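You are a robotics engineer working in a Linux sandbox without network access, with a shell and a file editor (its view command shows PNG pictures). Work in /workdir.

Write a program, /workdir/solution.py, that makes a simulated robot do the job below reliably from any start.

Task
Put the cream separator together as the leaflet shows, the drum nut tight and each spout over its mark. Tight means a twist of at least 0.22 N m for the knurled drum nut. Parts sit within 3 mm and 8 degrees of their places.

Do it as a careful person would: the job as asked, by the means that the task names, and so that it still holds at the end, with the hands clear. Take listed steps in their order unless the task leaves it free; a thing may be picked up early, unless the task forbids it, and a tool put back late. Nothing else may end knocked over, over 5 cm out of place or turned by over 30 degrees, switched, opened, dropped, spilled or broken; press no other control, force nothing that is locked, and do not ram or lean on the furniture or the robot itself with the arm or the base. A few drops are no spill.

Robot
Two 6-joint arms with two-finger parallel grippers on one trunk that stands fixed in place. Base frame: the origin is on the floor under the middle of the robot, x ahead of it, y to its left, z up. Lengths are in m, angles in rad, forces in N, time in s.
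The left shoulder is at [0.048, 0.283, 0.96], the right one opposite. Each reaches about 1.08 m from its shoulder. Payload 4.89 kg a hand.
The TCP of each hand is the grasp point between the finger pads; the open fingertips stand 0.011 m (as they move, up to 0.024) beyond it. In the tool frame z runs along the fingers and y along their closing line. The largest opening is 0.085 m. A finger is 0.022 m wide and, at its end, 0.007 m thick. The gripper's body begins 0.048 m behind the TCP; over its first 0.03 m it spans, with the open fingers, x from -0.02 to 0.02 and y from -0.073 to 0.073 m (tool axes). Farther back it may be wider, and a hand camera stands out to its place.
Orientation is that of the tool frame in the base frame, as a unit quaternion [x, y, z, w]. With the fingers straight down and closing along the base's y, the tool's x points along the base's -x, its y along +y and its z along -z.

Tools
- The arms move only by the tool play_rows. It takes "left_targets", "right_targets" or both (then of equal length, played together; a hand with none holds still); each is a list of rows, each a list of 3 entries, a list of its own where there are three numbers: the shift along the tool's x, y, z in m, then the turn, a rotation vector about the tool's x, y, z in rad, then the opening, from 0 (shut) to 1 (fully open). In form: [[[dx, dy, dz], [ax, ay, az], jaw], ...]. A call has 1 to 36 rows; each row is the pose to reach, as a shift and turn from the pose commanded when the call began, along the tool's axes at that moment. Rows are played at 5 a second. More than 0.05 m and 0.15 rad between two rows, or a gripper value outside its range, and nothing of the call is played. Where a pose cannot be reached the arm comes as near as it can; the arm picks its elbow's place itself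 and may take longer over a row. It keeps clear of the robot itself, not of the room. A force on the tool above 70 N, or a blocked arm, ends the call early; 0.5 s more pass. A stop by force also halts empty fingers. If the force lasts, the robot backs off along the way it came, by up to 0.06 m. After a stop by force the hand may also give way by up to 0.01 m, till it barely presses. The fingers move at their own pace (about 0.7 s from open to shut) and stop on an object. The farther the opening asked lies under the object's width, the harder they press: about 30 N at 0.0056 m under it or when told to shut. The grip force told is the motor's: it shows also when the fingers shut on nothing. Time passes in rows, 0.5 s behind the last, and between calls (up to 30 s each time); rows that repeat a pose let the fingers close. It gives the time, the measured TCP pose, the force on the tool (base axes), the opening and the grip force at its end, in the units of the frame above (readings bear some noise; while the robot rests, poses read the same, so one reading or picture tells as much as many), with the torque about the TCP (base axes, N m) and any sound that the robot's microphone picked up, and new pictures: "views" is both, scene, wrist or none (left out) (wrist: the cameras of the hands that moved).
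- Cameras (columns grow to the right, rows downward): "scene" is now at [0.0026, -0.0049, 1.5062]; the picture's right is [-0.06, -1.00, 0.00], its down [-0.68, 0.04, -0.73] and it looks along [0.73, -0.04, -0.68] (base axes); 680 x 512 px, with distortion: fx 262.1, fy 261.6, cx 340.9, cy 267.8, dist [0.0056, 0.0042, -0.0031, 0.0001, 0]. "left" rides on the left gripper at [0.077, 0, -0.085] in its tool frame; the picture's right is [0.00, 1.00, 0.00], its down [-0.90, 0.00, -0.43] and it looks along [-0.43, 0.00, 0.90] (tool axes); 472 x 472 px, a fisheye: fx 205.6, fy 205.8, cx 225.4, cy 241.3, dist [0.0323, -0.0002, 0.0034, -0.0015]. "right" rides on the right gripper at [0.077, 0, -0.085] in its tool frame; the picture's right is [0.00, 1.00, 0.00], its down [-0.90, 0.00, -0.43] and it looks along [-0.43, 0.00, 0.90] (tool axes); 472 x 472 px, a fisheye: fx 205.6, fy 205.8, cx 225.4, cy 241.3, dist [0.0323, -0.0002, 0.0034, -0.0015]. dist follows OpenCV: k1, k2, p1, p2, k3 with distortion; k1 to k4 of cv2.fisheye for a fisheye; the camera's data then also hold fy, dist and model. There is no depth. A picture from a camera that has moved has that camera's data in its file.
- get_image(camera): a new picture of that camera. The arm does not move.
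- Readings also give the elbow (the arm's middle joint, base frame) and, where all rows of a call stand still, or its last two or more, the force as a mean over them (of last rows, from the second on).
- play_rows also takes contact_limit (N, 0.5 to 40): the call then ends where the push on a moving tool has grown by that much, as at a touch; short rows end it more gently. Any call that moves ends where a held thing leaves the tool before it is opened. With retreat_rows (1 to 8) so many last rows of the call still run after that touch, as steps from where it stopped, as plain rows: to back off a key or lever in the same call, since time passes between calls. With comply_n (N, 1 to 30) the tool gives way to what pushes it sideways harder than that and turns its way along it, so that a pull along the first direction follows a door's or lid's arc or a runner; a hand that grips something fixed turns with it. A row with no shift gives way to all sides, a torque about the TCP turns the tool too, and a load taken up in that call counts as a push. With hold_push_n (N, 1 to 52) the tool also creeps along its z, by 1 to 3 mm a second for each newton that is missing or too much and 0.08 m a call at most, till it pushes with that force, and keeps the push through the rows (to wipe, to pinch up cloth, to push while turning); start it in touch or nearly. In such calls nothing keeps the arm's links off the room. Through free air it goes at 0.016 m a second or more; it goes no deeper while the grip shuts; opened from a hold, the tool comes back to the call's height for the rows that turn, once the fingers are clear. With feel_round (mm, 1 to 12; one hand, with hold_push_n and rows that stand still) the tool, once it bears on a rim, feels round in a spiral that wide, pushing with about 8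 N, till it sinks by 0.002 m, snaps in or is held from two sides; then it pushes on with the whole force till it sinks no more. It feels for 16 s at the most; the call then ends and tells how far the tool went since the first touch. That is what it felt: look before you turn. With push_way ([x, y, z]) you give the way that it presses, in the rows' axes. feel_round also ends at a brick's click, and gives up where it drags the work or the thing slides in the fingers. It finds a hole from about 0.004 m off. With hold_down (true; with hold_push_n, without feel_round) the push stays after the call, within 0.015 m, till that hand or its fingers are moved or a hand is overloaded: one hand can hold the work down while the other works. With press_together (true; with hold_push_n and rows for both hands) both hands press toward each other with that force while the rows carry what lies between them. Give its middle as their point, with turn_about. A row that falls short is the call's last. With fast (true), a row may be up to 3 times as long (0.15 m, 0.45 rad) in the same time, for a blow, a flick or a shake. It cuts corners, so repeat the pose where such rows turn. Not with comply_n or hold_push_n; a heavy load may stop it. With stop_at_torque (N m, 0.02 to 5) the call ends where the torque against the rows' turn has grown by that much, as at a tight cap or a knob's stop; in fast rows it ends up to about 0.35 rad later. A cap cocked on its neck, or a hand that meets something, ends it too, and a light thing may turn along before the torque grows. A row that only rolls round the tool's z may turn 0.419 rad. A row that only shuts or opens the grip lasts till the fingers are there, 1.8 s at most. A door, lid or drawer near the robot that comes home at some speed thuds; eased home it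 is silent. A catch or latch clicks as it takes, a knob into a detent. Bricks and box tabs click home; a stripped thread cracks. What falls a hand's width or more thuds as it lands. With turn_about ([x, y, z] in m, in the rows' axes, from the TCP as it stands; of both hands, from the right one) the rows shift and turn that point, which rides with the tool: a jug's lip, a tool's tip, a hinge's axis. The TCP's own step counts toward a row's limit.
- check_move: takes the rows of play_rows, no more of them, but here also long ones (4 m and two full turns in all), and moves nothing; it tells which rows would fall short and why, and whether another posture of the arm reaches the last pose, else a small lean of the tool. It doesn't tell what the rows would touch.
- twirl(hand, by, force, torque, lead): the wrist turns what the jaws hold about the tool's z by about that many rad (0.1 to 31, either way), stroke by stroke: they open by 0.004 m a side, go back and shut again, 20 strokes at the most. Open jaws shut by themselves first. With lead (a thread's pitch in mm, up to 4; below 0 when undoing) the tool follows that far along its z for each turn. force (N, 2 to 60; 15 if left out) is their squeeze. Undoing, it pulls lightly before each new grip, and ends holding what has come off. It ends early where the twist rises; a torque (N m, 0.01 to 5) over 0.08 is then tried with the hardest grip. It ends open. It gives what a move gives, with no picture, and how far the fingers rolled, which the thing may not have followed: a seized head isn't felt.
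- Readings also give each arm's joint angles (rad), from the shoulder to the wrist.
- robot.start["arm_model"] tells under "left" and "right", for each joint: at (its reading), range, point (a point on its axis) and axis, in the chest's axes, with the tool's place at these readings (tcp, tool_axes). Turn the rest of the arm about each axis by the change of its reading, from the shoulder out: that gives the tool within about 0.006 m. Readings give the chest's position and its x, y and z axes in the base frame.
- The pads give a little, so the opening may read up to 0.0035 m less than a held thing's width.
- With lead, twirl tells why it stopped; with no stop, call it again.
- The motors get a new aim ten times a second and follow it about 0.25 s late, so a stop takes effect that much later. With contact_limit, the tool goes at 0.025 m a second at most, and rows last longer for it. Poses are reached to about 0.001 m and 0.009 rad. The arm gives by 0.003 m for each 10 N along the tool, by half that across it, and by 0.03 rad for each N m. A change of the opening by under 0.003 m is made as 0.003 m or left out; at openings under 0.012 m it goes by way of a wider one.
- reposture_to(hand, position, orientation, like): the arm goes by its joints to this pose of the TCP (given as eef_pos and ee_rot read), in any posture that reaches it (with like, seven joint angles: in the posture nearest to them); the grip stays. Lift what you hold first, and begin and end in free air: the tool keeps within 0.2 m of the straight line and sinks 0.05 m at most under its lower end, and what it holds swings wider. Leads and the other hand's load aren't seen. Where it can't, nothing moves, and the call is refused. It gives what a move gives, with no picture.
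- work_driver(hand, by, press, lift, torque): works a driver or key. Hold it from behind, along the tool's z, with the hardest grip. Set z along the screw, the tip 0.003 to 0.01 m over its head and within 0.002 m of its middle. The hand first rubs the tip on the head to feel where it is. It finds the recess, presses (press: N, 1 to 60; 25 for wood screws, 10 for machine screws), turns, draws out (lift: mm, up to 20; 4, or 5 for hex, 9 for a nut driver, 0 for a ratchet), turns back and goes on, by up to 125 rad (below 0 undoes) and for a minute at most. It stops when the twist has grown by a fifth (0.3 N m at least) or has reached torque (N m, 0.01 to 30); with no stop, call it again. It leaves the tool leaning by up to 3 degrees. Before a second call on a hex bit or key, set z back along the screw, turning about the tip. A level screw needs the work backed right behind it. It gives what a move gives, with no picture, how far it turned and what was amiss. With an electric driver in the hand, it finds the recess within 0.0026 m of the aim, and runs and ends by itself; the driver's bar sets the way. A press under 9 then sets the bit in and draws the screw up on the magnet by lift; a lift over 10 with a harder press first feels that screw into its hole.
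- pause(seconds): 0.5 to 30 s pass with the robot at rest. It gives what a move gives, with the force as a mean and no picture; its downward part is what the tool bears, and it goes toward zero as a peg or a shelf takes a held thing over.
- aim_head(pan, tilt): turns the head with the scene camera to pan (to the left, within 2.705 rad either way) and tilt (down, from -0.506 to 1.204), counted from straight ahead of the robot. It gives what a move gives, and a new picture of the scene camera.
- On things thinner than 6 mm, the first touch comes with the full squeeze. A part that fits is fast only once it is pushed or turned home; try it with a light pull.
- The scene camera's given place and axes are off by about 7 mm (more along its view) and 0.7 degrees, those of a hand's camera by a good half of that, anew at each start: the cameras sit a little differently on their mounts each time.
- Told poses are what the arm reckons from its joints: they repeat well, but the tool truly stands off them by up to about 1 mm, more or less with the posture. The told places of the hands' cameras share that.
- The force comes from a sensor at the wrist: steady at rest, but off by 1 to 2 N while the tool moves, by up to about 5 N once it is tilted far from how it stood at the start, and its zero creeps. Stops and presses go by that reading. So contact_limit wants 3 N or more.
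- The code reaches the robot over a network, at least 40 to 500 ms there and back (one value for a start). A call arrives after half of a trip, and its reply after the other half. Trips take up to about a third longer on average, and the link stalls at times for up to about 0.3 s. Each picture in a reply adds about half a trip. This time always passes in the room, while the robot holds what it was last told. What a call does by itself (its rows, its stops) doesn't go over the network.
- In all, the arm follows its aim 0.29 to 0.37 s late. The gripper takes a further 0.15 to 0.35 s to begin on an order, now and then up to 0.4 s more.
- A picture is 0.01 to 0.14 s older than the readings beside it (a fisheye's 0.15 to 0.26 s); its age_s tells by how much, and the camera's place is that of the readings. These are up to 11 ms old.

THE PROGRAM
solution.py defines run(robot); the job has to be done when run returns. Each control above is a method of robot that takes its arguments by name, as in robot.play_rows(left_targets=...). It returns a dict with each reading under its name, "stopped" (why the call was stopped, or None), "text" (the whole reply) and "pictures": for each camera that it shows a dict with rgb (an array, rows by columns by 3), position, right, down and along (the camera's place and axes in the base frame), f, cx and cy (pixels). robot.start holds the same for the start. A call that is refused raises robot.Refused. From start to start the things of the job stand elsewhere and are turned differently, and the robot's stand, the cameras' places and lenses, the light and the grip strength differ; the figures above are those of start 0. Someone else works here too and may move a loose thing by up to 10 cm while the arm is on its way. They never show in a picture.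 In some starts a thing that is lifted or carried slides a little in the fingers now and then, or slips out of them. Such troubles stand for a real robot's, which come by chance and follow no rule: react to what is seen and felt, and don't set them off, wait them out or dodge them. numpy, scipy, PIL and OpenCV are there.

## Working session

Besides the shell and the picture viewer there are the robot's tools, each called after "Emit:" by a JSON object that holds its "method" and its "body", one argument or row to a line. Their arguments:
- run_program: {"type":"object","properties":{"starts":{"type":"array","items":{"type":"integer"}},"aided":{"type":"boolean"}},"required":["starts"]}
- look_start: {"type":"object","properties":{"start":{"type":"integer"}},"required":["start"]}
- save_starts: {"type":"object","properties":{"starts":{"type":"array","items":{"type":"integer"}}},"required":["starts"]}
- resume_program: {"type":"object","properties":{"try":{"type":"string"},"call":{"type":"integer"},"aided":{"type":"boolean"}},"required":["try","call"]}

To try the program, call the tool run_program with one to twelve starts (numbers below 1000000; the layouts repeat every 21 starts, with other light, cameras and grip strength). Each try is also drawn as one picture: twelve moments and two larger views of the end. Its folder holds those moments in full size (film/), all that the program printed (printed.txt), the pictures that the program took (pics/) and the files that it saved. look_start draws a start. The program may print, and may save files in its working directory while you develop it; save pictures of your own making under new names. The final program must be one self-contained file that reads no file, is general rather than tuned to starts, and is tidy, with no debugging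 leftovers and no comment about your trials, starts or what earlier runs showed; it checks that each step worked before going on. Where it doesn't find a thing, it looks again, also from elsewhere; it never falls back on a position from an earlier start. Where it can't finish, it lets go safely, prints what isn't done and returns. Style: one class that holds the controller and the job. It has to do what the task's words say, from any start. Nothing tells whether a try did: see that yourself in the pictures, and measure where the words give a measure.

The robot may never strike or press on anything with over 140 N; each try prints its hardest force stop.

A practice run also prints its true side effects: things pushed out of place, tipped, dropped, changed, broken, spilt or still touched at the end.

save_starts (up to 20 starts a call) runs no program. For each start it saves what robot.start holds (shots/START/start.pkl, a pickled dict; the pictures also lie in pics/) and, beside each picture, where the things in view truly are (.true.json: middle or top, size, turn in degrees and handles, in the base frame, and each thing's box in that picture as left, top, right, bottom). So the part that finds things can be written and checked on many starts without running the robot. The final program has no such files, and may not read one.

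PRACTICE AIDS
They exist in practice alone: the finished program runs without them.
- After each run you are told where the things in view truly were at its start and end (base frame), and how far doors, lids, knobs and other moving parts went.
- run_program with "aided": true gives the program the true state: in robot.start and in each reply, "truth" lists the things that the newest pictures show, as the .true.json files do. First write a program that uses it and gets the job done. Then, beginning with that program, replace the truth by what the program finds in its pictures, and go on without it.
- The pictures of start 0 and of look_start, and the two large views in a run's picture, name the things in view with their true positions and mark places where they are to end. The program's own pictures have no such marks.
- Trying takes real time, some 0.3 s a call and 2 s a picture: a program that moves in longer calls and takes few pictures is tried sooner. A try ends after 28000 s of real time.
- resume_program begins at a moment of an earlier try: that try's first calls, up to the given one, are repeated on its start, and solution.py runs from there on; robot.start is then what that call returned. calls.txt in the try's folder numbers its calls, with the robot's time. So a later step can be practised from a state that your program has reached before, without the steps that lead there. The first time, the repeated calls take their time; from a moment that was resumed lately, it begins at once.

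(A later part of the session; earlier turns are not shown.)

```bash
cd /workdir && sed -n 620,1180p solution.py
```

```text
def hidden_by(view, points):
    """The view with all that lies behind these surface points marked as out of sight."""
    pixels, distance = project(view, points)
    depth = np.full_like(view.depth, 9)
    columns, rows = np.round(pixels).astype(int).clip(0, len(depth) - 1).T
    np.minimum.at(depth, (rows, columns), distance + 0.008)
    depth = cv2.morphologyEx(depth, cv2.MORPH_OPEN, np.ones((7, 7)))
    return altered(view, depth=np.minimum(view.depth, depth))


def without_edges_of(view, things):
    """The view with the edges that belong to these things, pairs of model and pose, left out."""
    free = np.ones(view.depth.shape, np.uint8)
    for model, pose in things:
        pixels, direction, _, seen = visible_edges(view, model, pose)
        edges = model.edges[seen & (edge_match(view.edges, pixels, direction) > 0.4)]
        ends = edges[:, None, :3] + np.array([[-0.003], [0.003]]) * edges[:, None, 3:6]
        pixels = project(view, transform(pose, ends))[0]
        cv2.polylines(free, list(np.round(pixels * 8).astype(np.int32)), False, 0, 2, shift=3)
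    return altered(view, depth=view.depth * free, edges=view.edges * free[..., None])


def presence(views, name, points):
    """How well the pictures agree that the points have the part's colour, not the table's."""
    total, count = 0, 0.3
    for view in views:
        pixels, seen = unhidden(view, points)
        colours = sample(view.colour, pixels)
        foreign = 1 - np.exp(-0.5 * ((colours[..., 1:] / 0.06) ** 2).sum(-1))
        total, count = total + colour_match(name, colours) * foreign * seen, count + seen
    return total / count


def likelihood_map(views, model, spots, ground):
    """For a grid of spots, how likely the part is to lie there, on the table or on the ground."""
    likely = np.max([presence(views, model.name, spots + (base + height)[..., None] * UP)
                     for base in (ground, 0 * ground) for height in (0.006, 0.015, 0.03)
                     if height < max(model.height, 0.016)], 0)
    return cv2.GaussianBlur(likely, (0, 0), 0.4 * model.radius / 0.004)


def refine(views, model, pose):
    """The exact pose of a part that rests near the given pose."""
    views = [view for view in views if edge_evidence(view, model, pose)[1] > 0.2]
    pivot = (pose @ (0, 0, model.height / 2, 1))[:3]
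    has_heading = "spout" in model.name or abs(pose[2, 2]) < 0.99

    def moved(change):
        return shifted(turned(pose, change[2:], pivot)[0], (*change[:2], 0))

    if not views:
        return pose
    return moved(fit_edges(lambda change: [(view, model, moved(change)) for view in views],
                           (0.004, 0.004, 0.1 if has_heading else 1e-6)))


def search(views, model, spots):
    """The best pose for a part that stands upright at any of the spots, and its evidence."""
    above = altered(views[0], camera=pose_of((0.01, 0, 3), roll=np.pi))
    _, seen, _, facing = in_sight(above, np.eye(4), model.faces, model.face_sight)
    faces = some(model.faces[seen * facing >= 0.4 * (seen * facing).max(), :3], 10)
    edges = some(model.edges[visible_edges(above, model, np.eye(4))[2]], 30)
    rough, best = [blurred(view) for view in views], np.zeros(len(spots))
    for view in rough:
        pixels, free = unhidden(view, spots[:, None] + faces)
        colour = colour_match(model.name, sample(view.colour, pixels)) * free
        colour = colour.sum(1) / np.maximum(free.sum(1), 6)
        keep = np.flatnonzero(colour > 0.25)
        pixels, ahead = (project(view, spots[keep, None] + edges[:, :3] + step * edges[:, 3:6])[0]
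                         for step in (0, MM))
        agree = edge_match(view.edges, pixels, unit(ahead - pixels)).mean(1)
        best[keep] = np.maximum(best[keep], colour[keep] * agree)
    poses, found = shifted(np.eye(4), spots[np.argsort(-best)[:400]]), []
    for pose in poses[np.argsort(-scores_of(rough, model, poses))[:2]]:
        pose, _ = best_pose(views, model, poses_round(pose, 0.003, MM))
        pose = refine(views, model, aim_channel(views, model, pose))
        found.append((pose, support(views, model, pose)))
    return max(found, key=lambda entry: entry[1])


def agreement(views, model, poses):
    """The evidence that all the pictures but the worst one give for each pose."""
    return np.concatenate([
        np.sort([evidence(view, model, batch) for view in views], axis=0)[1:].mean(0)
        for batch in np.array_split(poses, len(poses) // 1000 + 1)])


def scattered(views, model, centre, relief, random, count=30000):
    """Random poses near centre where the part's colour shows: at rest, or lying on other things."""
    spots = table_spots()
    weights = likelihood_map(views, model, spots, -height_over(relief, spots)) ** 3 + 1e-9
    weights *= np.hypot(*np.moveaxis(spots - centre, -1, 0)[:2]) < 0.18
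    places = random.choice(spots.reshape(-1, 3), count, p=weights.ravel() / weights.sum())
    resting = random.random(count) < 0.4
    tilts = np.where(resting, random.choice(np.array(model.rests)[:, 0], count),
                     np.pi * random.random(count) ** 1.5)
    poses = shifted(np.eye(4), places + random.normal(size=(count, 3)) * (0.002, 0.002, 0))
    poses[:, :3, :3] = Rotation.from_euler(
        "ZY", np.column_stack([random.uniform(0, 2 * np.pi, count), tilts])).as_matrix()
    poses = shifted(poses, -poses[:, :3, 2] * model.height / 2)
    points = transform(poses, some(model.edges, 100)[:, :3])
    heights = np.where(resting[:, None], points[..., 2] - TABLE, height_over(relief, points))
    return shifted(poses, -heights.min(1)[:, None] * UP)


def fit_freely(views, model, pose):
    """The pose near the given one, shifted and tilted any way, that fits the pictures best."""
    change = fit_edges(lambda values: [(view, model, pose @ nudge(values)) for view in views],
                       (0.003, 0.003, 0.003, 0.06, 0.06, 0.03))
    return pose @ nudge(change)


def plausibility(model, poses, relief, tolerance):
    """Near 1 for poses at rest on the table, a little less for poses that lie on other things."""
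    points = transform(poses, some(model.edges, 100)[:, :3])
    tilts = np.arccos(poses[:, 2, 2].clip(-1, 1))
    off_rest = np.abs(tilts[:, None] - np.array(model.rests)[:, 0]).min(1) * 0.04
    if "spout" in model.name:  # Its channel may prop it up at any tilt.
        off_rest = np.minimum(off_rest, 0.7 * tolerance)
    resting = np.hypot(points[..., 2].min(1) - TABLE, off_rest)
    sunk = height_over(cv2.erode(relief, np.ones((3, 3))), points).min(1).clip(max=0)
    near = cv2.dilate(relief, np.ones((3, 3)))
    gap = height_over(np.where(near > 0, near, np.float32(-1)), points).min(1).clip(min=0)
    return np.maximum(1 / (1 + (resting / tolerance) ** 4) * (0.8 + 0.2 * (sunk > -tolerance)),
                      0.85 / (1 + (np.hypot(sunk, gap) / tolerance) ** 4))


def fittest(poses, scores, count):
    """That many of the best poses, some of them from each range of tilts."""
    ranges = np.digitize(poses[:, 2, 2], (-0.7, 0.2, 0.9))
    leads = [scores[ranges == index].max(initial=0) for index in range(4)]
    order = np.argsort(-scores)
    places = np.zeros(len(order))
    for index, lead in enumerate(leads):
        members = order[ranges[order] == index]
        places[members] = np.arange(len(members)) / (lead + 1e-3) ** 2
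    return poses[np.argsort(places, kind="stable")[:count]]


def locate(views, model, centre, relief, guesses, random):
    """Poses for a part that lies near centre in any way at all, with the evidence for each.

    Many random poses climb toward better evidence in ever sharper pictures; the poorer drop out.
    """
    body, _ = ring_and_channel(model)
    coarse = reduced(body, *(random.permutation(len(samples))[:count]
                             for samples, count in ((body.edges, 110), (body.faces, 30))))

    def rate(poses, step):
        rough = [blurred(view, 3 * step) for view in views]
        likely = plausibility(body, poses, relief, 0.003 + 0.005 * step)
        return agreement(rough, coarse, poses) * likely

    poses = scattered(views, body, centre, relief, random)
    scores, middle = rate(poses, 1), pose_of(model.height / 2 * UP)
    for count, step in ((300, 1), (150, 0.8), (80, 0.6), (40, 0.45), (24, 0.3), (16, 0.2)):
        steps = random.normal(size=(count, 40, 6)) * step * (0.004, 0.004, 0.004, 0.15, 0.15, 0)
        steps[:, 0] = 0
        moves = middle @ nudge(steps) @ np.linalg.inv(middle)
        poses = fittest(poses, scores, count)[:, None] @ moves
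        scores = rate(poses.reshape(-1, 4, 4), step).reshape(count, -1)
        poses, scores = poses[np.arange(count), scores.argmax(1)], scores.max(1)
    guessed = [group[agreement(views, body, group).argmax()] for group in guesses]
    poses = [*fittest(poses, scores, 8), *guessed]
    poses = np.array([fit_freely(views, model, aim_channel(views, model, pose)) for pose in poses])
    likely = plausibility(model, poses, relief, 0.004)
    likely[8:] = 1
    return poses, agreement(views, model, poses) * likely


def side_view(housing, yaw):
    """The tool's pose from which its camera looks along the heading yaw at the housing's wall."""
    tool = tool_pose(housing[:3, 3] + 0.1 * UP, yaw, 0.4)
    camera = tool @ CAMERA_MOUNT
    return shifted(tool, tool[:3, 3] - camera[:3, 3] - 0.26 * camera[:3, 2])


def blurred(view, width=1.2):
    """The view with its edges smeared out, for searches in coarse steps."""
    return altered(view, edges=(1 + 0.4 * width) * cv2.GaussianBlur(view.edges, (0, 0), width))


def as_seen(view, model, pose):
    """The model with only the edges that this picture shows, each laid exactly on the picture's."""
    index, pixels, normal, weight = nearest_edges(view, model, pose, 1.5)
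    model = reduced(model, index, slice(None))
    points, eye = model.edges[:, :3], (np.linalg.inv(pose) @ view.camera)[:3, 3]
    across = MM * unit(np.cross(points - eye, model.edges[:, 3:6]))
    here, beside = (project(view, transform(pose, points + step * across))[0] for step in (0, 1))
    steps = ((pixels - here) * normal).sum(1) / ((beside - here) * normal).sum(1)
    points += across * steps[:, None]
    return reduced(model, weight > 0.4, slice(None))


def fit_pose(view, model, pose, frame, spread):
    """The pose near the given one that fits the picture best, and the evidence of its edges.

    spread tells how far it may shift and turn along the axes of frame.
    """
    local = np.linalg.inv(frame) @ pose
    change = fit_edges(lambda values: [(view, model, frame @ nudge(values) @ local)], spread)
    pose = frame @ nudge(change) @ local
    return pose, edge_evidence(view, model, pose)[0]


def fit_slides(view, model, pose, pads, spread):
    """Fits for a held part that may have slid or swung far between the pads."""
    slides = nudge([spread * (x / 2, 0, z / 2, 0, 0.8 * pitch, 0)
                    for x, z, pitch in product(range(-5, 6), range(-3, 9), range(-8, 9))])
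    poses, rough = pads @ slides @ np.linalg.inv(pads) @ pose, blurred(view)
    scores = np.concatenate([edge_evidence(rough, model, batch)[0]
                             for batch in np.array_split(poses, 8)])
    return [fit_pose(view, model, start, pads, spread) for start in poses[np.argsort(-scores)[:8]]]


def levelled(model, pose):
    """The pose with the part's y level where its shape allows, and stood up if it nearly stands."""
    if tilt_of(pose) < 0.12 and abs(pose[2, 3] - TABLE) < 0.005:
        return pose_of((*pose[:2, 3], TABLE), yaw_of(pose))
    if "spout" in model.name:
        return pose
    return pose_of(pose[:3, 3], np.arctan2(pose[1, 2], pose[0, 2]), tilt_of(pose))


def arm_posture(hand, tools):
    """For tool poses: the reach to spare, the wrist's angles, the arm's heading, balls round it."""
    base = np.array([BASE_X, SIDE[hand] * BASE_Y, SHOULDER])
    along = tools[..., :3, 2]
    wrist = tools[..., :3, 3] - TOOL_LENGTH * along
    x, y, _ = np.moveaxis(wrist - base, -1, 0)
    heading = np.arctan2(y, x) + SIDE[hand] * np.arcsin(ARM_OFFSET / np.hypot(x, y))
    across = np.stack([-np.sin(heading), np.cos(heading), 0 * heading], -1)
    outward = unit(np.cross(along, across))
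    bend = wrist - WRIST_OFFSET * outward
    forearm_end = bend + SIDE[hand] * ARM_OFFSET * across
    span = np.linalg.norm(forearm_end - base, axis=-1, keepdims=True)
    ahead = (UPPER_ARM ** 2 - FOREARM ** 2 + span ** 2) / (2 * span)
    line = (forearm_end - base) / span
    elbow = (base + ahead * line
             + np.sqrt(np.maximum(UPPER_ARM ** 2 - ahead ** 2, 0)) * np.cross(line, across))
    roll = np.arctan2(*(-(outward * tools[..., :3, axis]).sum(-1) for axis in (1, 0)))
    balls = [wrist + 0.02 * outward, (wrist + bend) / 2, bend - 0.02 * outward,
             (bend + forearm_end) / 2]
    balls += [forearm_end + share * (elbow - forearm_end) for share in np.linspace(0, 1, 7)]
    return SimpleNamespace(slack=UPPER_ARM + FOREARM - span[..., 0], roll=roll, heading=heading,
                           sideways=np.abs((along * across).sum(-1)), line=line,
                           balls=np.stack(balls, -2))


FINGER_ENDS = 8


def hand_balls(opening):
    """Balls (x, y, z, radius) that fill the hand; the fingers' ends come first."""
    half, tip = opening / 2, fingertip(opening)
    finger = [(0.007, half + 0.0035, tip - 0.004, 0.004),
              (-0.007, half + 0.0035, tip - 0.004, 0.004),
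              (0, half + 0.005, tip - 0.016, 0.01), (0, half + 0.006, tip - 0.03, 0.011),
              (0, half + 0.015, tip - 0.05, 0.019), (0, half / 2 + 0.028, -0.055, 0.022),
              (0, 0.05 + opening / 10, -0.078, 0.02)]
    fingers = [(x, side * y, z, radius) for x, y, z, radius in finger for side in (-1, 1)]
    body = [(0, 0, -z, 0.04) for z in (0.095, 0.125, 0.155, 0.185, 0.215, 0.245)]
    camera = [(0.083, 0, -0.1, 0.025), (0.055, 0, -0.115, 0.012), (-0.043, 0, -0.1, 0.023)]
    return np.array(fingers + body + camera)


def clearance(hand, tools, opening, things, load=None):
    """The gap that arm, hand and load leave to the table and the things (a tree of points).

    A wrist whose axes nearly line up would swing the arm about, so that counts as a small gap too.
    """
    balls, posture = hand_balls(opening), arm_posture(hand, tools)
    centres = np.concatenate([transform(tools, balls[:, :3]), posture.balls], -2)
    radii = np.r_[balls[:, 3], np.full(posture.balls.shape[-2], 0.048)]
    gaps = things.query(centres, distance_upper_bound=0.09)[0] - radii
    over_table = centres[..., 2] - radii - TABLE
    over_table[..., :FINGER_ENDS] += 0.04 * (over_table[..., :FINGER_ENDS] > 0.001)
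    gap = np.minimum(np.minimum(gaps, over_table).min(-1), 0.25 * (0.88 - posture.sideways))
    if load is not None:
        points = transform(tools, load)
        gap = np.minimum(gap, things.query(points, distance_upper_bound=0.04)[0].min(-1))
        gap = np.minimum(gap, points[..., 2].min(-1) - TABLE)
    return np.minimum(gap, 0.04)


def within_reach(hand, tools, slack=0.004):
    """The poses, drawn in toward the arm's base as far as the arm's length demands."""
    for _ in range(6):
        posture = arm_posture(hand, tools)
        short = np.maximum(slack - posture.slack, 0)
        if not short.any():
            break
        tools = shifted(tools, -short[..., None] * unit(posture.line * (1, 1, 0)))
    return tools


def coordinates(hand, tools):
    """Places and angles (heading, pitch, roll) of tool poses, with the heading not wrapped."""
    angles = Rotation.from_matrix((tools @ FLIP)[:, :3, :3]).as_euler("ZYX")
    posture = arm_posture(hand, tools)
    near = posture.heading + posture.roll
    angles[:, 0] = near + wrap(angles[:, 0] - near)
    return np.hstack([tools[:, :3, 3], angles])


def tools_at(waypoints):
    tools = shifted(np.eye(4), waypoints[:, :3])
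    tools[:, :3, :3] = Rotation.from_euler("ZYX", waypoints[:, 3:]).as_matrix()
    return tools @ FLIP


def rows_along(waypoints, step, turn=0.12):
    """Tool poses that ease along the waypoints, at most step and turn apart."""
    moves = np.linalg.norm(np.diff(waypoints, axis=0).reshape(-1, 2, 3), axis=2)
    effort = np.r_[0, np.cumsum((moves / (step, turn)).max(1) + 1e-9)]
    time = np.linspace(0, 1, int(1.26 * effort[-1]) + 2)[1:]
    reached = effort[-1] * (time - np.sin(2 * np.pi * time) / (8 * np.pi))
    return tools_at(np.column_stack([np.interp(reached, effort, values) for values in waypoints.T]))


def between(hand, start, end, step):
    return rows_along(coordinates(hand, np.array([start, end])), step)


def at_height(pose, height):
    return shifted(pose, (height - pose[2, 3]) * UP)


def detours(start, goal, random):
    """Corners for paths from start to goal: straight, over the top, roundabout."""
    yield []
    top = max(start[2, 3], goal[2, 3])
    for height in top + np.arange(0, 0.2, 0.03):
        yield [at_height(start, height), at_height(goal, height)]
    for _ in range(60):
        height = top + random.uniform(0, 0.15)
        first, last = (shifted(end, random.uniform((-0.1, -0.1, 0), (0.1, 0.1, 0.04))
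                               * random.integers(2)) for end in (start, goal))
        yield [first, at_height(first, height), at_height(last, height), last]


def path_through(hand, corners):
    """Rows of tool poses from the first corner through the others."""
    inner = [within_reach(hand, corner, 0.01) for corner in corners[1:-1]]
    legs = [between(hand, *leg, 0.035) for leg in zip(corners[:1] + inner, inner + corners[-1:])
            if not np.allclose(*leg)]
    return within_reach(hand, np.concatenate(legs + [corners[-1:]]), 0.001)


def low_paths(hand, start, goal, outline, relief, random):
    """Random curved paths on which an outline, in the tool's frame, just clears what is below."""
    ground = cv2.dilate(relief, cv2.getStructuringElement(cv2.MORPH_ELLIPSE, (17, 17)))
    ends, time = coordinates(hand, np.array([start, goal])), np.linspace(0, 1, 40)[:, None]
    for _ in range(200):
        shares = np.minimum(time / ([1, 1, 1] + [random.uniform(0.2, 1)] * 3), 1)
        way = ends[0] + shares * (ends[1] - ends[0])
        first, last = random.normal(size=(2, 2)) * random.uniform(0, 0.2)
        way[:, :2] += 3 * time * (1 - time) * (first + time * (last - first))
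        tools = within_reach(hand, tools_at(way), 0.001)
        way[:, :2] = tools[:, :2, 3]
        floor = way[:, 2] + CARRYING_GAP - height_over(ground, transform(tools, outline)).min(1)
        floor[[0, -1]] = np.maximum(floor[[0, -1]], ends[:, 2])
        run = np.r_[0, np.cumsum(np.hypot(*np.diff(way[:, :2], axis=0).T))]
        way[:, 2] = (floor - 2 * np.abs(run - run[:, None])).max(1)
        yield within_reach(hand, rows_along(np.vstack([ends[0], way, ends[1]]), 0.035), 0.001)


def exposure(path, load, relief, table):
    """How badly a load would fall, summed over a path: from high up, on things or off the table."""
    points = transform(path, some(load, 60))
    height = points[..., 2] - TABLE
    over_things = (height_over(relief, points) < height - MM).any(1)
    return (height.min(1) + 0.1 * over_things + 0.3 * (inset(table, points.mean(1)) < 0.05)).sum()


def find_path(hand, start, goal, opening, things, load, table, random):
    """Rows that keep clear of the things and a load low, and what they lack of the wanted gap."""
    paths = (path_through(hand, [start, *via, goal]) for via in detours(start, goal, random))
    if load is not None:
        relief, balls = relief_of(things.data), hand_balls(opening)
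        skin = balls[:, None, :3] + balls[:, None, 3:] * np.vstack([np.eye(3), -np.eye(3)])
        paths = [*paths, *low_paths(hand, start, goal, np.vstack([load, *skin]), relief, random)]
        paths.sort(key=lambda path: exposure(path, load, relief, table))
    gaps = clearance(hand, np.array([start, goal]), opening, things, load)
    best, best_lack = None, np.inf
    for path in paths:
        wanted = [gap + 0.3 * np.linalg.norm(path[:, :3, 3] - end[:3, 3], axis=1)
                  for gap, end in zip(gaps, (start, goal))]
        wanted = np.clip(np.minimum(*wanted), 0.006, 0.03 if load is None else CARRYING_GAP)
        lack = (1 - clearance(hand, path, opening, things, load) / wanted).max()
        if lack < best_lack:
            best, best_lack = path, lack
        if lack < 0.25:
            break
    return best, best_lack


def parking_pose(hand):
    return tool_pose((0.5, SIDE[hand] * 0.55, 1.08))


def backed(tools, distance):
    """Tool poses drawn back along the fingers."""
    return shifted(tools, -np.asarray(distance)[..., None] * tools[..., :3, 2])


def tilted(model, yaw, tilts):
    """The part on the table at each tilt, tipped about the closing line of a grip at yaw."""
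    return laid_down(model, np.array([pose_of(pitch=tilt) for tilt in tilts]) @ pose_of(yaw=-yaw))


def landing(model, tool, yaw, opening):
    """The most upright rest that a grip can leave the part in, with the tilts to let go at.

    Returns the rest's rank and pairs of the tilt at letting go and the tilt of the rest.
    """
    balls = np.vstack([hand_balls(opening), (0, 0, -TOOL_LENGTH, 0.06)])
    for rank, (rest, limit) in enumerate(model.rests):
        if limit - rest < 0.25 and rest < np.pi:
            continue
        tilts = np.array([(sign * (rest + share * (limit - rest)), sign * rest)
                          for share in (0, 0.3, 0.5, 0.65, 0.8) for sign in (1, -1)])
        tools = tilted(model, yaw, tilts[:, 0]) @ tool
        gaps = transform(tools, balls[:, :3])[..., 2] - balls[:, 3] - TABLE
        usable = (gaps.min(1) > 0.0015) & (gaps[:, FINGER_ENDS:].min(1) > 0.006)
        usable &= tools[:, 2, 2] < -0.05
        if usable.any():
            return rank, tilts[usable]
    return len(model.rests), []


def grips_on(model):
    """The ways to hold a part, each with the tool's pose in the part's frame.

    A grip may be turned about the part's axis by any of its spins.
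    """
    grips, body, spout = [], cKDTree(model.cloud), "spout" in model.name
    for hold, degrees in product(HOLDS[model.name], range(-176, 177, 8)):
        if not hold.leans[0] <= abs(degrees) <= hold.leans[1]:
            continue
        lean, width = np.radians(degrees), hold.width * MM
        opening, cosine = min(width + SPARE_OPENING, FULL_OPENING), np.cos(lean)
        overhang = 11 * abs(np.sin(lean)) + max(6 * cosine, -20 * cosine)
        level = max(hold.height, hold.floor + overhang)
        spins = (range(45, 316, 15) if hold.radial else [0]) if spout else range(0, 360, 15)
        balls = hand_balls(opening)
        for yaw in (np.pi / 2, -np.pi / 2) if hold.radial else (0, np.pi)[:1 + spout]:
            tool = tool_pose(np.array([hold.offset, 0, level]) * MM, yaw, lean)
            extent = -transform(np.linalg.inv(tool), model.cloud)[:, 2].min()
            tool = backed(tool, fingertip(width) - hold.depth * MM)
            way = pose_of(yaw=np.radians(np.median(spins))) @ backed(tool, [0, 0.01, 0.025])
            gaps = body.query(transform(way, balls[:, :3]))[0] - balls[:, 3]
            if gaps[:, FINGER_ENDS:].min() > 0.002 and gaps.min() > -0.001:
                rank, tilts = landing(model, tool, yaw, opening)
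                grips.append(SimpleNamespace(
                    tool=tool, yaw=yaw, spins=np.radians(spins), width=width, opening=opening,
                    approach=min(extent, 0.06) + 0.04, rank=rank, tilts=tilts, radial=hold.radial,
                    seats=abs(degrees) <= hold.seating,
                    handicap=0.5 * (hold.radial or yaw == np.pi)))
    return grips


def merit(hand, tools, opening, things):
    """How well the arm can stand at each tool pose: up to about 1, and below 0 where it cannot."""
    posture = arm_posture(hand, tools)
    least = np.minimum((posture.slack - 0.0005) / 0.02, (2.95 - np.abs(posture.roll)) / 0.3)
    usable = least > 0
    least[usable] = np.minimum(
        least[usable], (clearance(hand, tools[usable], opening, things) - 0.002) / 0.015)
    return np.where(least > 0, np.minimum(least, 1) + 0.1 - 0.03 * np.abs(posture.roll), -1)


def taking_merit(hand, tools, grip, things):
    """The merit of gripping at the tool poses, coming in along the fingers and lifting."""
    ways = [backed(tools, share * grip.approach) for share in (0.3, 0.6, 1)]
    ways = [within_reach(hand, way, 0.02) for way in ways + [shifted(tools, 0.025 * UP)]]
    ways += [tools, shifted(tools, 0.01 * UP)]
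    return merit(hand, np.array(ways), grip.opening, things).min(0)


def putting_merit(hand, tools, grip, things, drop):
    """The merit of coming straight down to the tool poses, and of drawing back from them."""
    ways = [shifted(tools, share * drop * UP) for share in (0, 0.3, 0.6, 1)]
    ways.append(within_reach(hand, backed(tools, grip.approach), 0.02))
    return merit(hand, np.array(ways), grip.opening, things).min(0)


def pushes(hand, points, things, table):
    """Ways to push a body, given by its surface points, into the open with shut fingers.

    Yields each way's merit with the tool's pose at its start and the direction.
    """
    middle, shares = points.mean(0), np.linspace(0, 1, 6)[:, None]
    postures = backed(np.array([tool_pose((0, 0, 0), yaw, lean) for yaw, lean
                                in product(all_round(30), (0, 0.25, 0.5))]), fingertip(0))
    for way in ring(1, 0, 36)[1]:
        room = things.query(middle + shares * PUSH * way)[0]
        if room.min() < 0.85 * room[0] or inset(table, middle + PUSH * way) < 0.08:
            continue
        start = middle - (((middle - points) @ way).max() + 0.016) * way
        tools = shifted(postures, (*start[:2], TABLE + 0.009))
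        poses = [backed(tools, back) for back in (0.03, 0.06)]
        poses += [shifted(tools, share * (PUSH + 0.016) * way) for share in shares]
        merits = merit(hand, np.array(poses), 0, things).min(0)
        yield min(merits.max(), (room[-1] - room[0]) / 0.03), tools[merits.argmax()], way


class SeparatorAssembler:
    """Drives the two arms, one at a time, keeps track of the parts and does the job."""

    def __init__(self, robot):
        self.robot = robot
        self.reading = robot.start
        self.models = {name: build_model(name) for name in OUTLINES}
        self.grips = {name: grips_on(self.models[name]) for name in STEPS}
        self.hand = HANDS[0]
        self.aim = self.tool()
        self.opening = FULL_OPENING
        self.load = None
        self.mount = dict.fromkeys(HANDS, CAMERA_MOUNT)
        self.table_colour = {}
        self.housing = {}
        self.marks = {}
        self.leaflet = np.empty((0, 3))
        self.table = None
        self.poses = {}
        self.seated = []
        self.refuted = []
        self.failed_grips = []
        self.nut_axis = UP
        self.random = np.random.default_rng(0)

    # Moving

    def tool(self):
        pose = pose_of(self.reading[self.hand + "_eef_pos"])
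        pose[:3, :3] = Rotation.from_quat(self.reading[self.hand + "_ee_rot"]).as_matrix()
        return pose

    def width(self):
        return self.reading[self.hand + "_gripper_width"]

    def play(self, tools, **options):
        """Plays tool poses as rows. Returns why that was stopped, or None."""
        tools, stopped = list(tools), None
        while tools and not stopped:
            changes = np.array([change_between(self.aim, tool) for tool in tools[:36]])
            count = np.r_[np.linalg.norm(changes[:, 3:], axis=1) < 2.9, False].argmin()
            jaw = self.opening / FULL_OPENING
            rows = [[change[:3].tolist(), change[3:].tolist(), jaw] for change in changes[:count]]
            try:
                self.reading = self.robot.play_rows(**{self.hand + "_targets": rows}, **options)
            except self.robot.Refused as refusal:
                raise StepFailed(f"a move was refused ({refusal})") from refusal
            stopped = self.reading["stopped"]
            self.aim = self.tool() if stopped or "hold_push_n" in options else tools[count - 1]
            tools = tools[count:]
            if self.load and stopped:
                self.reading = self.robot.pause(seconds=0.5)
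            if self.load and self.width() < self.load.grip.width / 2:
```

```bash
cd /workdir && sed -n 1180,1560p solution.py
```

```text
            if self.load and self.width() < self.load.grip.width / 2:
                name, self.load = self.load.name, None
                raise StepFailed(f"the {name} slipped out of the fingers")
        return stopped

    def move(self, goal, step=0.03, **options):
        goal = within_reach(self.hand, goal, 0.0005)
        return self.play([*between(self.hand, self.aim, goal, step), goal], **options)

    def settle(self, goal):
        """Goes the last bit to a pose in free air, as exactly as the arm can."""
        for _ in range(3):
            self.move(goal, 0.015)
            error = change_between(goal, self.tool())
            if np.linalg.norm(error[:3]) < 0.6 * MM and np.linalg.norm(error[3:]) < 0.006:
                return
            self.aim = goal @ nudge(0.8 * error)

    def set_opening(self, opening):
        self.opening = opening
        self.play([self.aim] * 3)

    def surfaces(self, names):
        clouds = [transform(self.poses[name], self.models[name].cloud) for name in names]
        return np.vstack(clouds + [self.leaflet])

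    def obstacles(self, *left_out):
        return cKDTree(self.surfaces(name for name in self.poses if name not in left_out))

    def travel(self, goal):
        """Goes to a pose in free air by a path that keeps clear of the things."""
        goal, load = within_reach(self.hand, goal, 0.001), None
        if self.load:
            load = transform(self.load.pose, some(self.models[self.load.name].cloud, 400))
        path, lack = find_path(self.hand, self.aim, goal, max(self.opening, self.width()),
                               self.obstacles(), load, self.table, self.random)
        if self.play(path, **({"contact_limit": 8} if lack > 0.6 else {})):
            raise StepFailed(f"the {self.hand} hand was stopped on its way")
        error = change_between(goal, self.tool())
        if np.linalg.norm(error[:3]) > 0.02:
            self.aim = self.tool()
            raise StepFailed(f"the {self.hand} hand has fallen short of its goal")
        self.aim = goal @ nudge(0.7 * error)

    def park(self):
        self.travel(parking_pose(self.hand))

    def take_turn(self, hand):
        """Makes this hand the working one, with the other one parked."""
        if hand != self.hand:
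            self.park()
            self.hand = hand
            self.aim, self.opening = self.tool(), min(self.width(), FULL_OPENING)

    # Seeing

    def look(self):
        hand = self.hand
        picture = self.robot.get_image(camera=hand)["pictures"][hand]
        left, _, right = np.linalg.svd(np.column_stack(
            [picture[key] for key in ("right", "down", "along")]))
        tool = self.tool()
        tool[:3, :3] = left @ right @ CAMERA_MOUNT[:3, :3].T
        view = make_view(picture, tool, self.mount[hand], self.width(), self.table_colour.get(hand))
        self.table_colour.setdefault(hand, view.table)
        return hidden_by(view, self.surfaces(["housing"] + self.seated)) if self.seated else view

    def look_from(self, tool):
        self.travel(tool)
        self.play([self.aim])
        return self.look()

    def overview(self):
        """Finds the table, the leaflet and, roughly, the housing with the head's camera."""
        model = self.models["housing"]
        self.take_turn(HANDS[1])
        self.take_turn(HANDS[0])
        for pan, tilt in ((0, 0.72), (0.15, 0.85), (-0.15, 0.6)):
            view = make_view(self.robot.aim_head(pan=pan, tilt=tilt)["pictures"]["scene"])
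            self.table = find_table(view)
            pose, score = search([view], model, self.free_spots("housing"))
            if score > 0.25:
                self.poses["housing"], self.leaflet = pose, find_leaflet(view)
                return
        raise StepFailed("the housing is not to be seen")

    def calibrate(self):
        """Measures the housing, a spout's mark and the camera's mount with the working hand."""
        hand, model, housing = self.hand, self.models["housing"], self.poses["housing"]
        side, spout = SIDE[hand], "milk spout" if hand == "left" else "cream spout"
        above = housing[:3, 3] + (-0.02, side * 0.03, 0.16)
        views = [self.look_from(tool_pose(above, side * yaw)) for yaw in (1.5, 0, -1.9)]
        housing, _ = best_pose(views, model, poses_round(housing, 0.04, 0.004))
        views.append(self.look_from(side_view(housing, -side * 0.87)))
        mount, housing = fit_mount(views, self.mount[hand], model, housing)
        if support(views, model, housing) < 0.3:
            raise StepFailed("the housing could not be measured")
        self.mount[hand], self.housing[hand], self.poses["housing"] = mount, housing, housing
        for yaw in (-0.4, -1.3, 0.2, None):
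            self.marks[spout], score = find_mark(views, housing, spout)
            if score > 0.7:
                return
            if yaw is None:
                raise StepFailed(f"the mark for the {spout} is not to be seen")
            views.append(self.look_from(side_view(housing, side * yaw)))

    def survey(self, hand, x=0.83):
        """Pictures of one hand's side of the table."""
        self.take_turn(hand)
        self.opening = FULL_OPENING
        height = max(1.03, self.stack_top() + 0.08)
        middle = self.poses["housing"][1, 3] / 2
        return [self.look_from(tool_pose((x, middle + SIDE[hand] * y, height), 0, 0.15))
                for y in (0.15, 0.45)]

    def has_room(self, name, spots):
        """Whether the part could stand at each spot: on the table and not in another thing."""
        room = inset(self.table, spots) > 0
        for other, pose in self.poses.items():
            if other != name and {name, other} != {"tank tap", "tap holder"}:
                apart = 0.8 * (self.models[other].radius + self.models[name].radius)
                room &= np.linalg.norm((spots - pose[:3, 3])[..., :2], axis=-1) > apart
        return room

    def free_spots(self, name, near=None):
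        spots = table_spots()
        spots = spots[self.has_room(name, spots)]
        return spots if near is None else spots[np.hypot(*(spots - near)[:, :2].T) < 0.13]

    def find_parts(self, views, names):
        """Notes where the named things stand on the table, the clearest ones first."""
        found = {name: search(views, self.models[name], self.free_spots(name)) for name in names}
        while found:
            name = max(found, key=lambda key: found[key][1])
            pose, score = found.pop(name)
            if score < LIKELY:
                break
            if self.has_room(name, pose[:3, 3]):
                self.poses[name] = pose
            else:
                found[name] = search(views, self.models[name], self.free_spots(name))

    def look_round(self, place):
        """Pictures of a place from four sides."""
        self.take_turn("left" if place[1] > self.poses["housing"][1, 3] else "right")
        self.opening, things, views = FULL_OPENING, self.obstacles(), []
        over = shifted(tool_pose((*place[:2], TABLE + 0.17)), np.arange(0, 0.3, 0.02)[:, None] * UP)
        for roll in (-2.3, -0.8, 0.8, 2.3):
            yaw = arm_posture(self.hand, over[0]).heading + roll
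            tools = within_reach(self.hand, over @ pose_of(yaw=-yaw) @ pose_of((0.03, 0, 0)), 0.01)
            gaps = clearance(self.hand, tools, FULL_OPENING, things)
            views.append(self.look_from(tools[gaps.clip(max=0.035).argmax()]))
        return views

    def hiding_places(self, name, near):
        """Places to look for a lost part: where it was last, then wherever its colour shows."""
        if near is not None:
            yield near
        spots = table_spots()
        for x in (0.83, 0.68, 0.95):
            views = self.survey("left", x) + self.survey("right", x)
            known = self.surfaces(other for other in self.poses if other != name)
            likely = likelihood_map([hidden_by(view, known) for view in views], self.models[name],
                                    spots, np.zeros(spots.shape[:2]))
            likely *= self.has_room(name, spots)
            for _ in range(2):
                place = spots.reshape(-1, 3)[likely.argmax()]
                likely *= np.linalg.norm(spots - place, axis=-1) > 0.12
                yield place
            yield self.poses["housing"][:3, 3]

    def find_near(self, name, place):
        """Looks at a place from all sides; returns the part's likeliest pose and its evidence."""
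        model, views = self.models[name], self.look_round(place)
        self.follow_parts(views, name)
        others = [other for other in self.poses if other != name]
        known = self.surfaces(others)
        views = [without_edges_of(hidden_by(view, known),
                                  [(self.models[other], self.poses[other]) for other in others])
                 for view in views]
        over_seat = np.arange(0, self.drop(name), MM)[:, None] * UP
        guesses = [shifted(self.seats(name, self.hand)[0], over_seat)]
        if len(self.free_spots(name, place)):
            guesses.append(search(views, model, self.free_spots(name, place))[0][None])
        poses, scores = locate(views, model, place, relief_of(known), guesses, self.random)
        for refuted in self.refuted:
            scores[np.abs(poses - refuted)[:, :3, 2:].max(1) @ (1, 30) < 0.6] *= 0.6
        return poses[scores.argmax()], scores.max()

    def find_again(self, name, near=None):
        """Looks for a lost part, however it lies, leaving room for it on top of the stack."""
        self.poses[name] = at_height(self.poses["housing"], self.stack_top())
        visited, best, best_score = [], None, FAINT
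        for count, place in enumerate(self.hiding_places(name, near)):
            if all(np.hypot(*(place - other)[:2]) > 0.04 for other in visited):
                visited.append(place)
                pose, score = self.find_near(name, place)
                if score > best_score:
                    best, best_score = pose, score
            if best_score > (CLEAR if count < 3 else LIKELY if count < 6 else FAINT):
                break
        else:
            del self.poses[name]
            raise StepFailed(f"the {name} is not to be seen")
        # The nut's faces look alike, so it is taken to lie the way up that it was left.
        if name == "drum nut" and best[:3, 2] @ (self.nut_axis + 0.3 * UP) < 0:
            best = best @ pose_of(self.models[name].height * UP, pitch=np.pi)
        self.poses[name] = levelled(self.models[name], best)

    def follow_parts(self, views, *left_out):
        """Follows loose things near the camera that have been moved."""
        for name in self.loose():
            model, pose = self.models[name], self.poses[name]
            if name in left_out or tilt_of(pose) > 0.01 or pose[2, 3] > TABLE + 0.01:
                continue
            in_view = [view for view in views if edge_evidence(view, model, pose)[1] > 0.5]
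            if in_view and best_pose(in_view, model, poses_round(pose, 0.002, MM))[1] < 0.2:
                found, score = search(views, model, self.free_spots(name, pose[:3, 3]))
                if score > CLEAR:
                    self.poses[name] = found

    def measure_load(self):
        """Notes whether and how the held part has slid in the fingers.

        The small dark nut shows too little of itself to tell more than a slide along them.
        """
        load, view = self.load, self.look()
        pose, pads = view.tool @ load.pose, view.tool @ PADS
        spread = SLIDE_SPREAD * (np.eye(6)[2].clip(0.01) if load.name == "drum nut" else 1)
        before = edge_evidence(view, load.model, pose)[0]
        fitted, score = fit_pose(view, load.model, pose, pads, spread)
        if max(score, before) < 0.75 * load.score:
            fits = [(fitted, score + 0.03)] + fit_slides(view, load.model, pose, pads, spread)
            fitted, score = max(fits, key=lambda fit: fit[1])
        if score > 1.1 * before + 0.01:
            load.pose = np.linalg.inv(view.tool) @ fitted

    def in_place(self, name, pose, slack=0.004):
        """Whether a part at this pose is over its seat and no higher above that than slack."""
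        offset = (pose - self.seats(name, self.hand)[0]) @ (0, 0, 0.8 * self.models[name].height, 1)
        turn = wrap(yaw_of(pose) - self.marks.get(name, yaw_of(pose)))
        askew = max(tilt_of(pose), abs(turn))
        return np.hypot(*offset[:2]) < 0.003 and offset[2] < slack and askew < 0.09

    def sits(self, views, name, seat):
        """Whether the pictures show a part on its seat."""
        model = self.models[name]
        starts = shifted(seat, np.outer((0, 0.005, 0.01), UP))
        fits = np.array([fit_freely(views, model, start) for start in starts])
        scores = np.mean([edge_evidence(view, model, fits)[0] for view in views], 0) + (0.04, 0, 0)
        return scores.max() > 0.45 and self.in_place(name, fits[scores.argmax()])

    def inspect(self):
        """Looks the stack over. A part out of place counts as loose again, with all above it."""
        if "drum nut" not in self.seated[:-1]:
            return
        top, place = self.seated[-1], self.poses["housing"][:3, 3]
        views = self.look_round(place)
        views = [hidden_by(view, self.surfaces(self.loose())) for view in views]
        model, seat = self.models[top], self.poses[top]
        of_top = [view for view in views if edge_evidence(view, model, seat)[1] > 0.3]
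        if of_top and not self.sits(of_top, top, seat):
            self.find_again(self.seated.pop(), place)
            self.inspect()
        for name in [name for name in reversed(self.seated) if name in self.marks]:
            _, channel = ring_and_channel(self.models[name])
            pose, score = best_pose(views, channel, spun(self.poses[name], all_round(0.75)))
            if score > FAINT and not self.in_place(name, pose):
                self.poses[name] = pose
                del self.seated[self.seated.index(name):]

    # Planning

    def loose(self):
        return [name for name in self.poses if name not in ("housing", *self.seated)]

    def stack_top(self):
        return max(self.poses[name][2, 3] + self.models[name].height
                   for name in ["housing"] + self.seated)

    def seats(self, name, hand):
        """The poses in which a part is seated: a spout over its mark, others turned any way."""
        yaws = [self.marks[name]] if name in self.marks else all_round(10)
        return spun(self.housing[hand] @ pose_of(STEPS[name] * MM * UP), yaws)

    def drop(self, name):
        """How far above its seat a part has to come in to pass over what is there."""
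        return max(self.stack_top() - TABLE - STEPS[name] * MM, 0) + 0.012

    def seating_merits(self, name, things):
        """For each hand and grip, how well the hand can seat the part when it holds it so."""
        return {hand: [putting_merit(hand, self.seats(name, hand) @ grip.tool, grip, things,
                                     self.drop(name)).max() if grip.seats else -1
                       for grip in self.grips[name]] for hand in HANDS}

    def choices(self, name, pose, seating, things, below=np.inf):
        """The grips with which a part can be taken at a pose, best first.

        A grip's detour is 0 if it seats the part, else 1 more than the rank of its landing.
        Only grips with a detour below the given one are considered.
        """
        choices = []
        for hand in HANDS:
            for grip, putting in zip(self.grips[name], seating[hand]):
                detour = 0 if putting > 0 else 1 + grip.rank
                tools = spun(pose, grip.spins) @ grip.tool
                usable = np.flatnonzero((np.abs(tools[:, 2, 1]) < 0.45) & (tools[:, 2, 2] < -0.25))
                if detour >= below or not len(usable):
                    continue
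                tools = tools[usable]
                taking = taking_merit(hand, tools, grip, things)
                values = np.minimum(taking, putting) + 0.3 * (taking + putting)
                if detour:
                    values = taking - 4 * detour
                    values -= abs(np.subtract(*grip.tilts[0])) if len(grip.tilts) else 9
                lean = np.arccos(np.minimum(-tools[:, 2, 2], 1))
                values -= 0.8 * lean + 3 * np.abs(tools[:, 2, 1])
                values -= grip.handicap + 2 * max(0, -SIDE[hand] * pose[1, 3])
                for failed in self.failed_grips:
                    values -= np.exp(-((tools - failed)[:, :3, :3] ** 2).sum((1, 2)) / 0.2)
                best = np.where(taking > 0, values, -np.inf).argmax()
                if taking[best] > 0:
                    choices.append(altered(
                        grip, hand=hand, detour=detour, value=values[best],
                        tool=np.linalg.inv(pose) @ tools[best],
                        yaw=grip.yaw + grip.spins[usable[best]]))
        return sorted(choices, key=lambda choice: -choice.value)

    def stopover(self, name, grip, held, near):
        """Where to put down a part that is held so, that it can then be taken with a better grip.

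        Returns the pose to let go of it in and the pose in which it comes to rest, or None.
        """
        model, things = self.models[name], self.obstacles(name)
        seating = self.seating_merits(name, things)
        spots = table_spots(0.03)
        spots = spots[inset(self.table, spots) > max(model.radius, model.height) + 0.02]
        room = things.query(spots + 0.01 * UP)[0] - max(model.radius, model.height / 2)
        over = shifted(tool_pose(0.06 * UP), spots)
        slack = {hand: arm_posture(hand, over).slack for hand in HANDS}
        taking = np.max([np.minimum(slack[hand], 0.03 * max(seating[hand])) for hand in HANDS], 0)
        cost = np.hypot(*(spots - near)[:, :2].T) + 6 * np.maximum(0.06 - room, 0)
        cost += 20 * np.maximum(0.03 - np.minimum(slack[grip.hand], taking), 0)
        spots = spots[np.argsort(cost)[:240]] - TABLE * UP
        for group, tilts in product(np.split(spots, (20, 80)), grip.tilts[:3]):
            poses, rests = (
                shifted(turned(pose, all_round(15), (0, 0, 0)), group[:, None]).reshape(-1, 4, 4)
                for pose in tilted(model, grip.yaw, tilts))
            points = transform(rests, some(model.cloud, 100))
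            gaps = things.query(points, distance_upper_bound=0.04)[0]
            merits = putting_merit(grip.hand, poses @ np.linalg.inv(held), grip, things, 0.03)
            merits = np.minimum(merits, (gaps.min(1) - 0.015) / 0.02)
            usable = np.flatnonzero(merits > max(0.05, 0.6 * merits.max()))
            for index in some(usable, min(len(usable), 40)):
                choices = self.choices(name, rests[index], seating, things, grip.detour or 1)
                if choices and (choices[0].detour or choices[0].value > 0.3):
                    return poses[index], rests[index]
        return None

    def plan(self, name):
        """The best grip to take a part with: to seat it, or else to put it down more handily."""
        things, pose = self.obstacles(name), self.poses[name]
        for grip in self.choices(name, pose, self.seating_merits(name, things), things)[:12]:
            if not grip.detour or self.stopover(name, grip, np.linalg.inv(grip.tool), pose[:3, 3]):
                return grip
        return None

    # Handling

    def push_aside(self, name):
        """Pushes a part that lies too close to other things to be gripped into the open."""
        points = transform(self.poses[name], some(self.models[name].cloud, 200))
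        things = self.obstacles(name)
        ways = [(hand, *way) for hand in HANDS for way in pushes(hand, points, things, self.table)
                if way[0] > 0]
        if not ways or points[:, 2].min() > TABLE + 0.005:
            raise StepFailed(f"there is no way to take hold of the {name}")
        hand, _, start, way = max(ways, key=lambda entry: entry[1])
        self.take_turn(hand)
        self.set_opening(0)
        self.travel(backed(start, 0.06))
```

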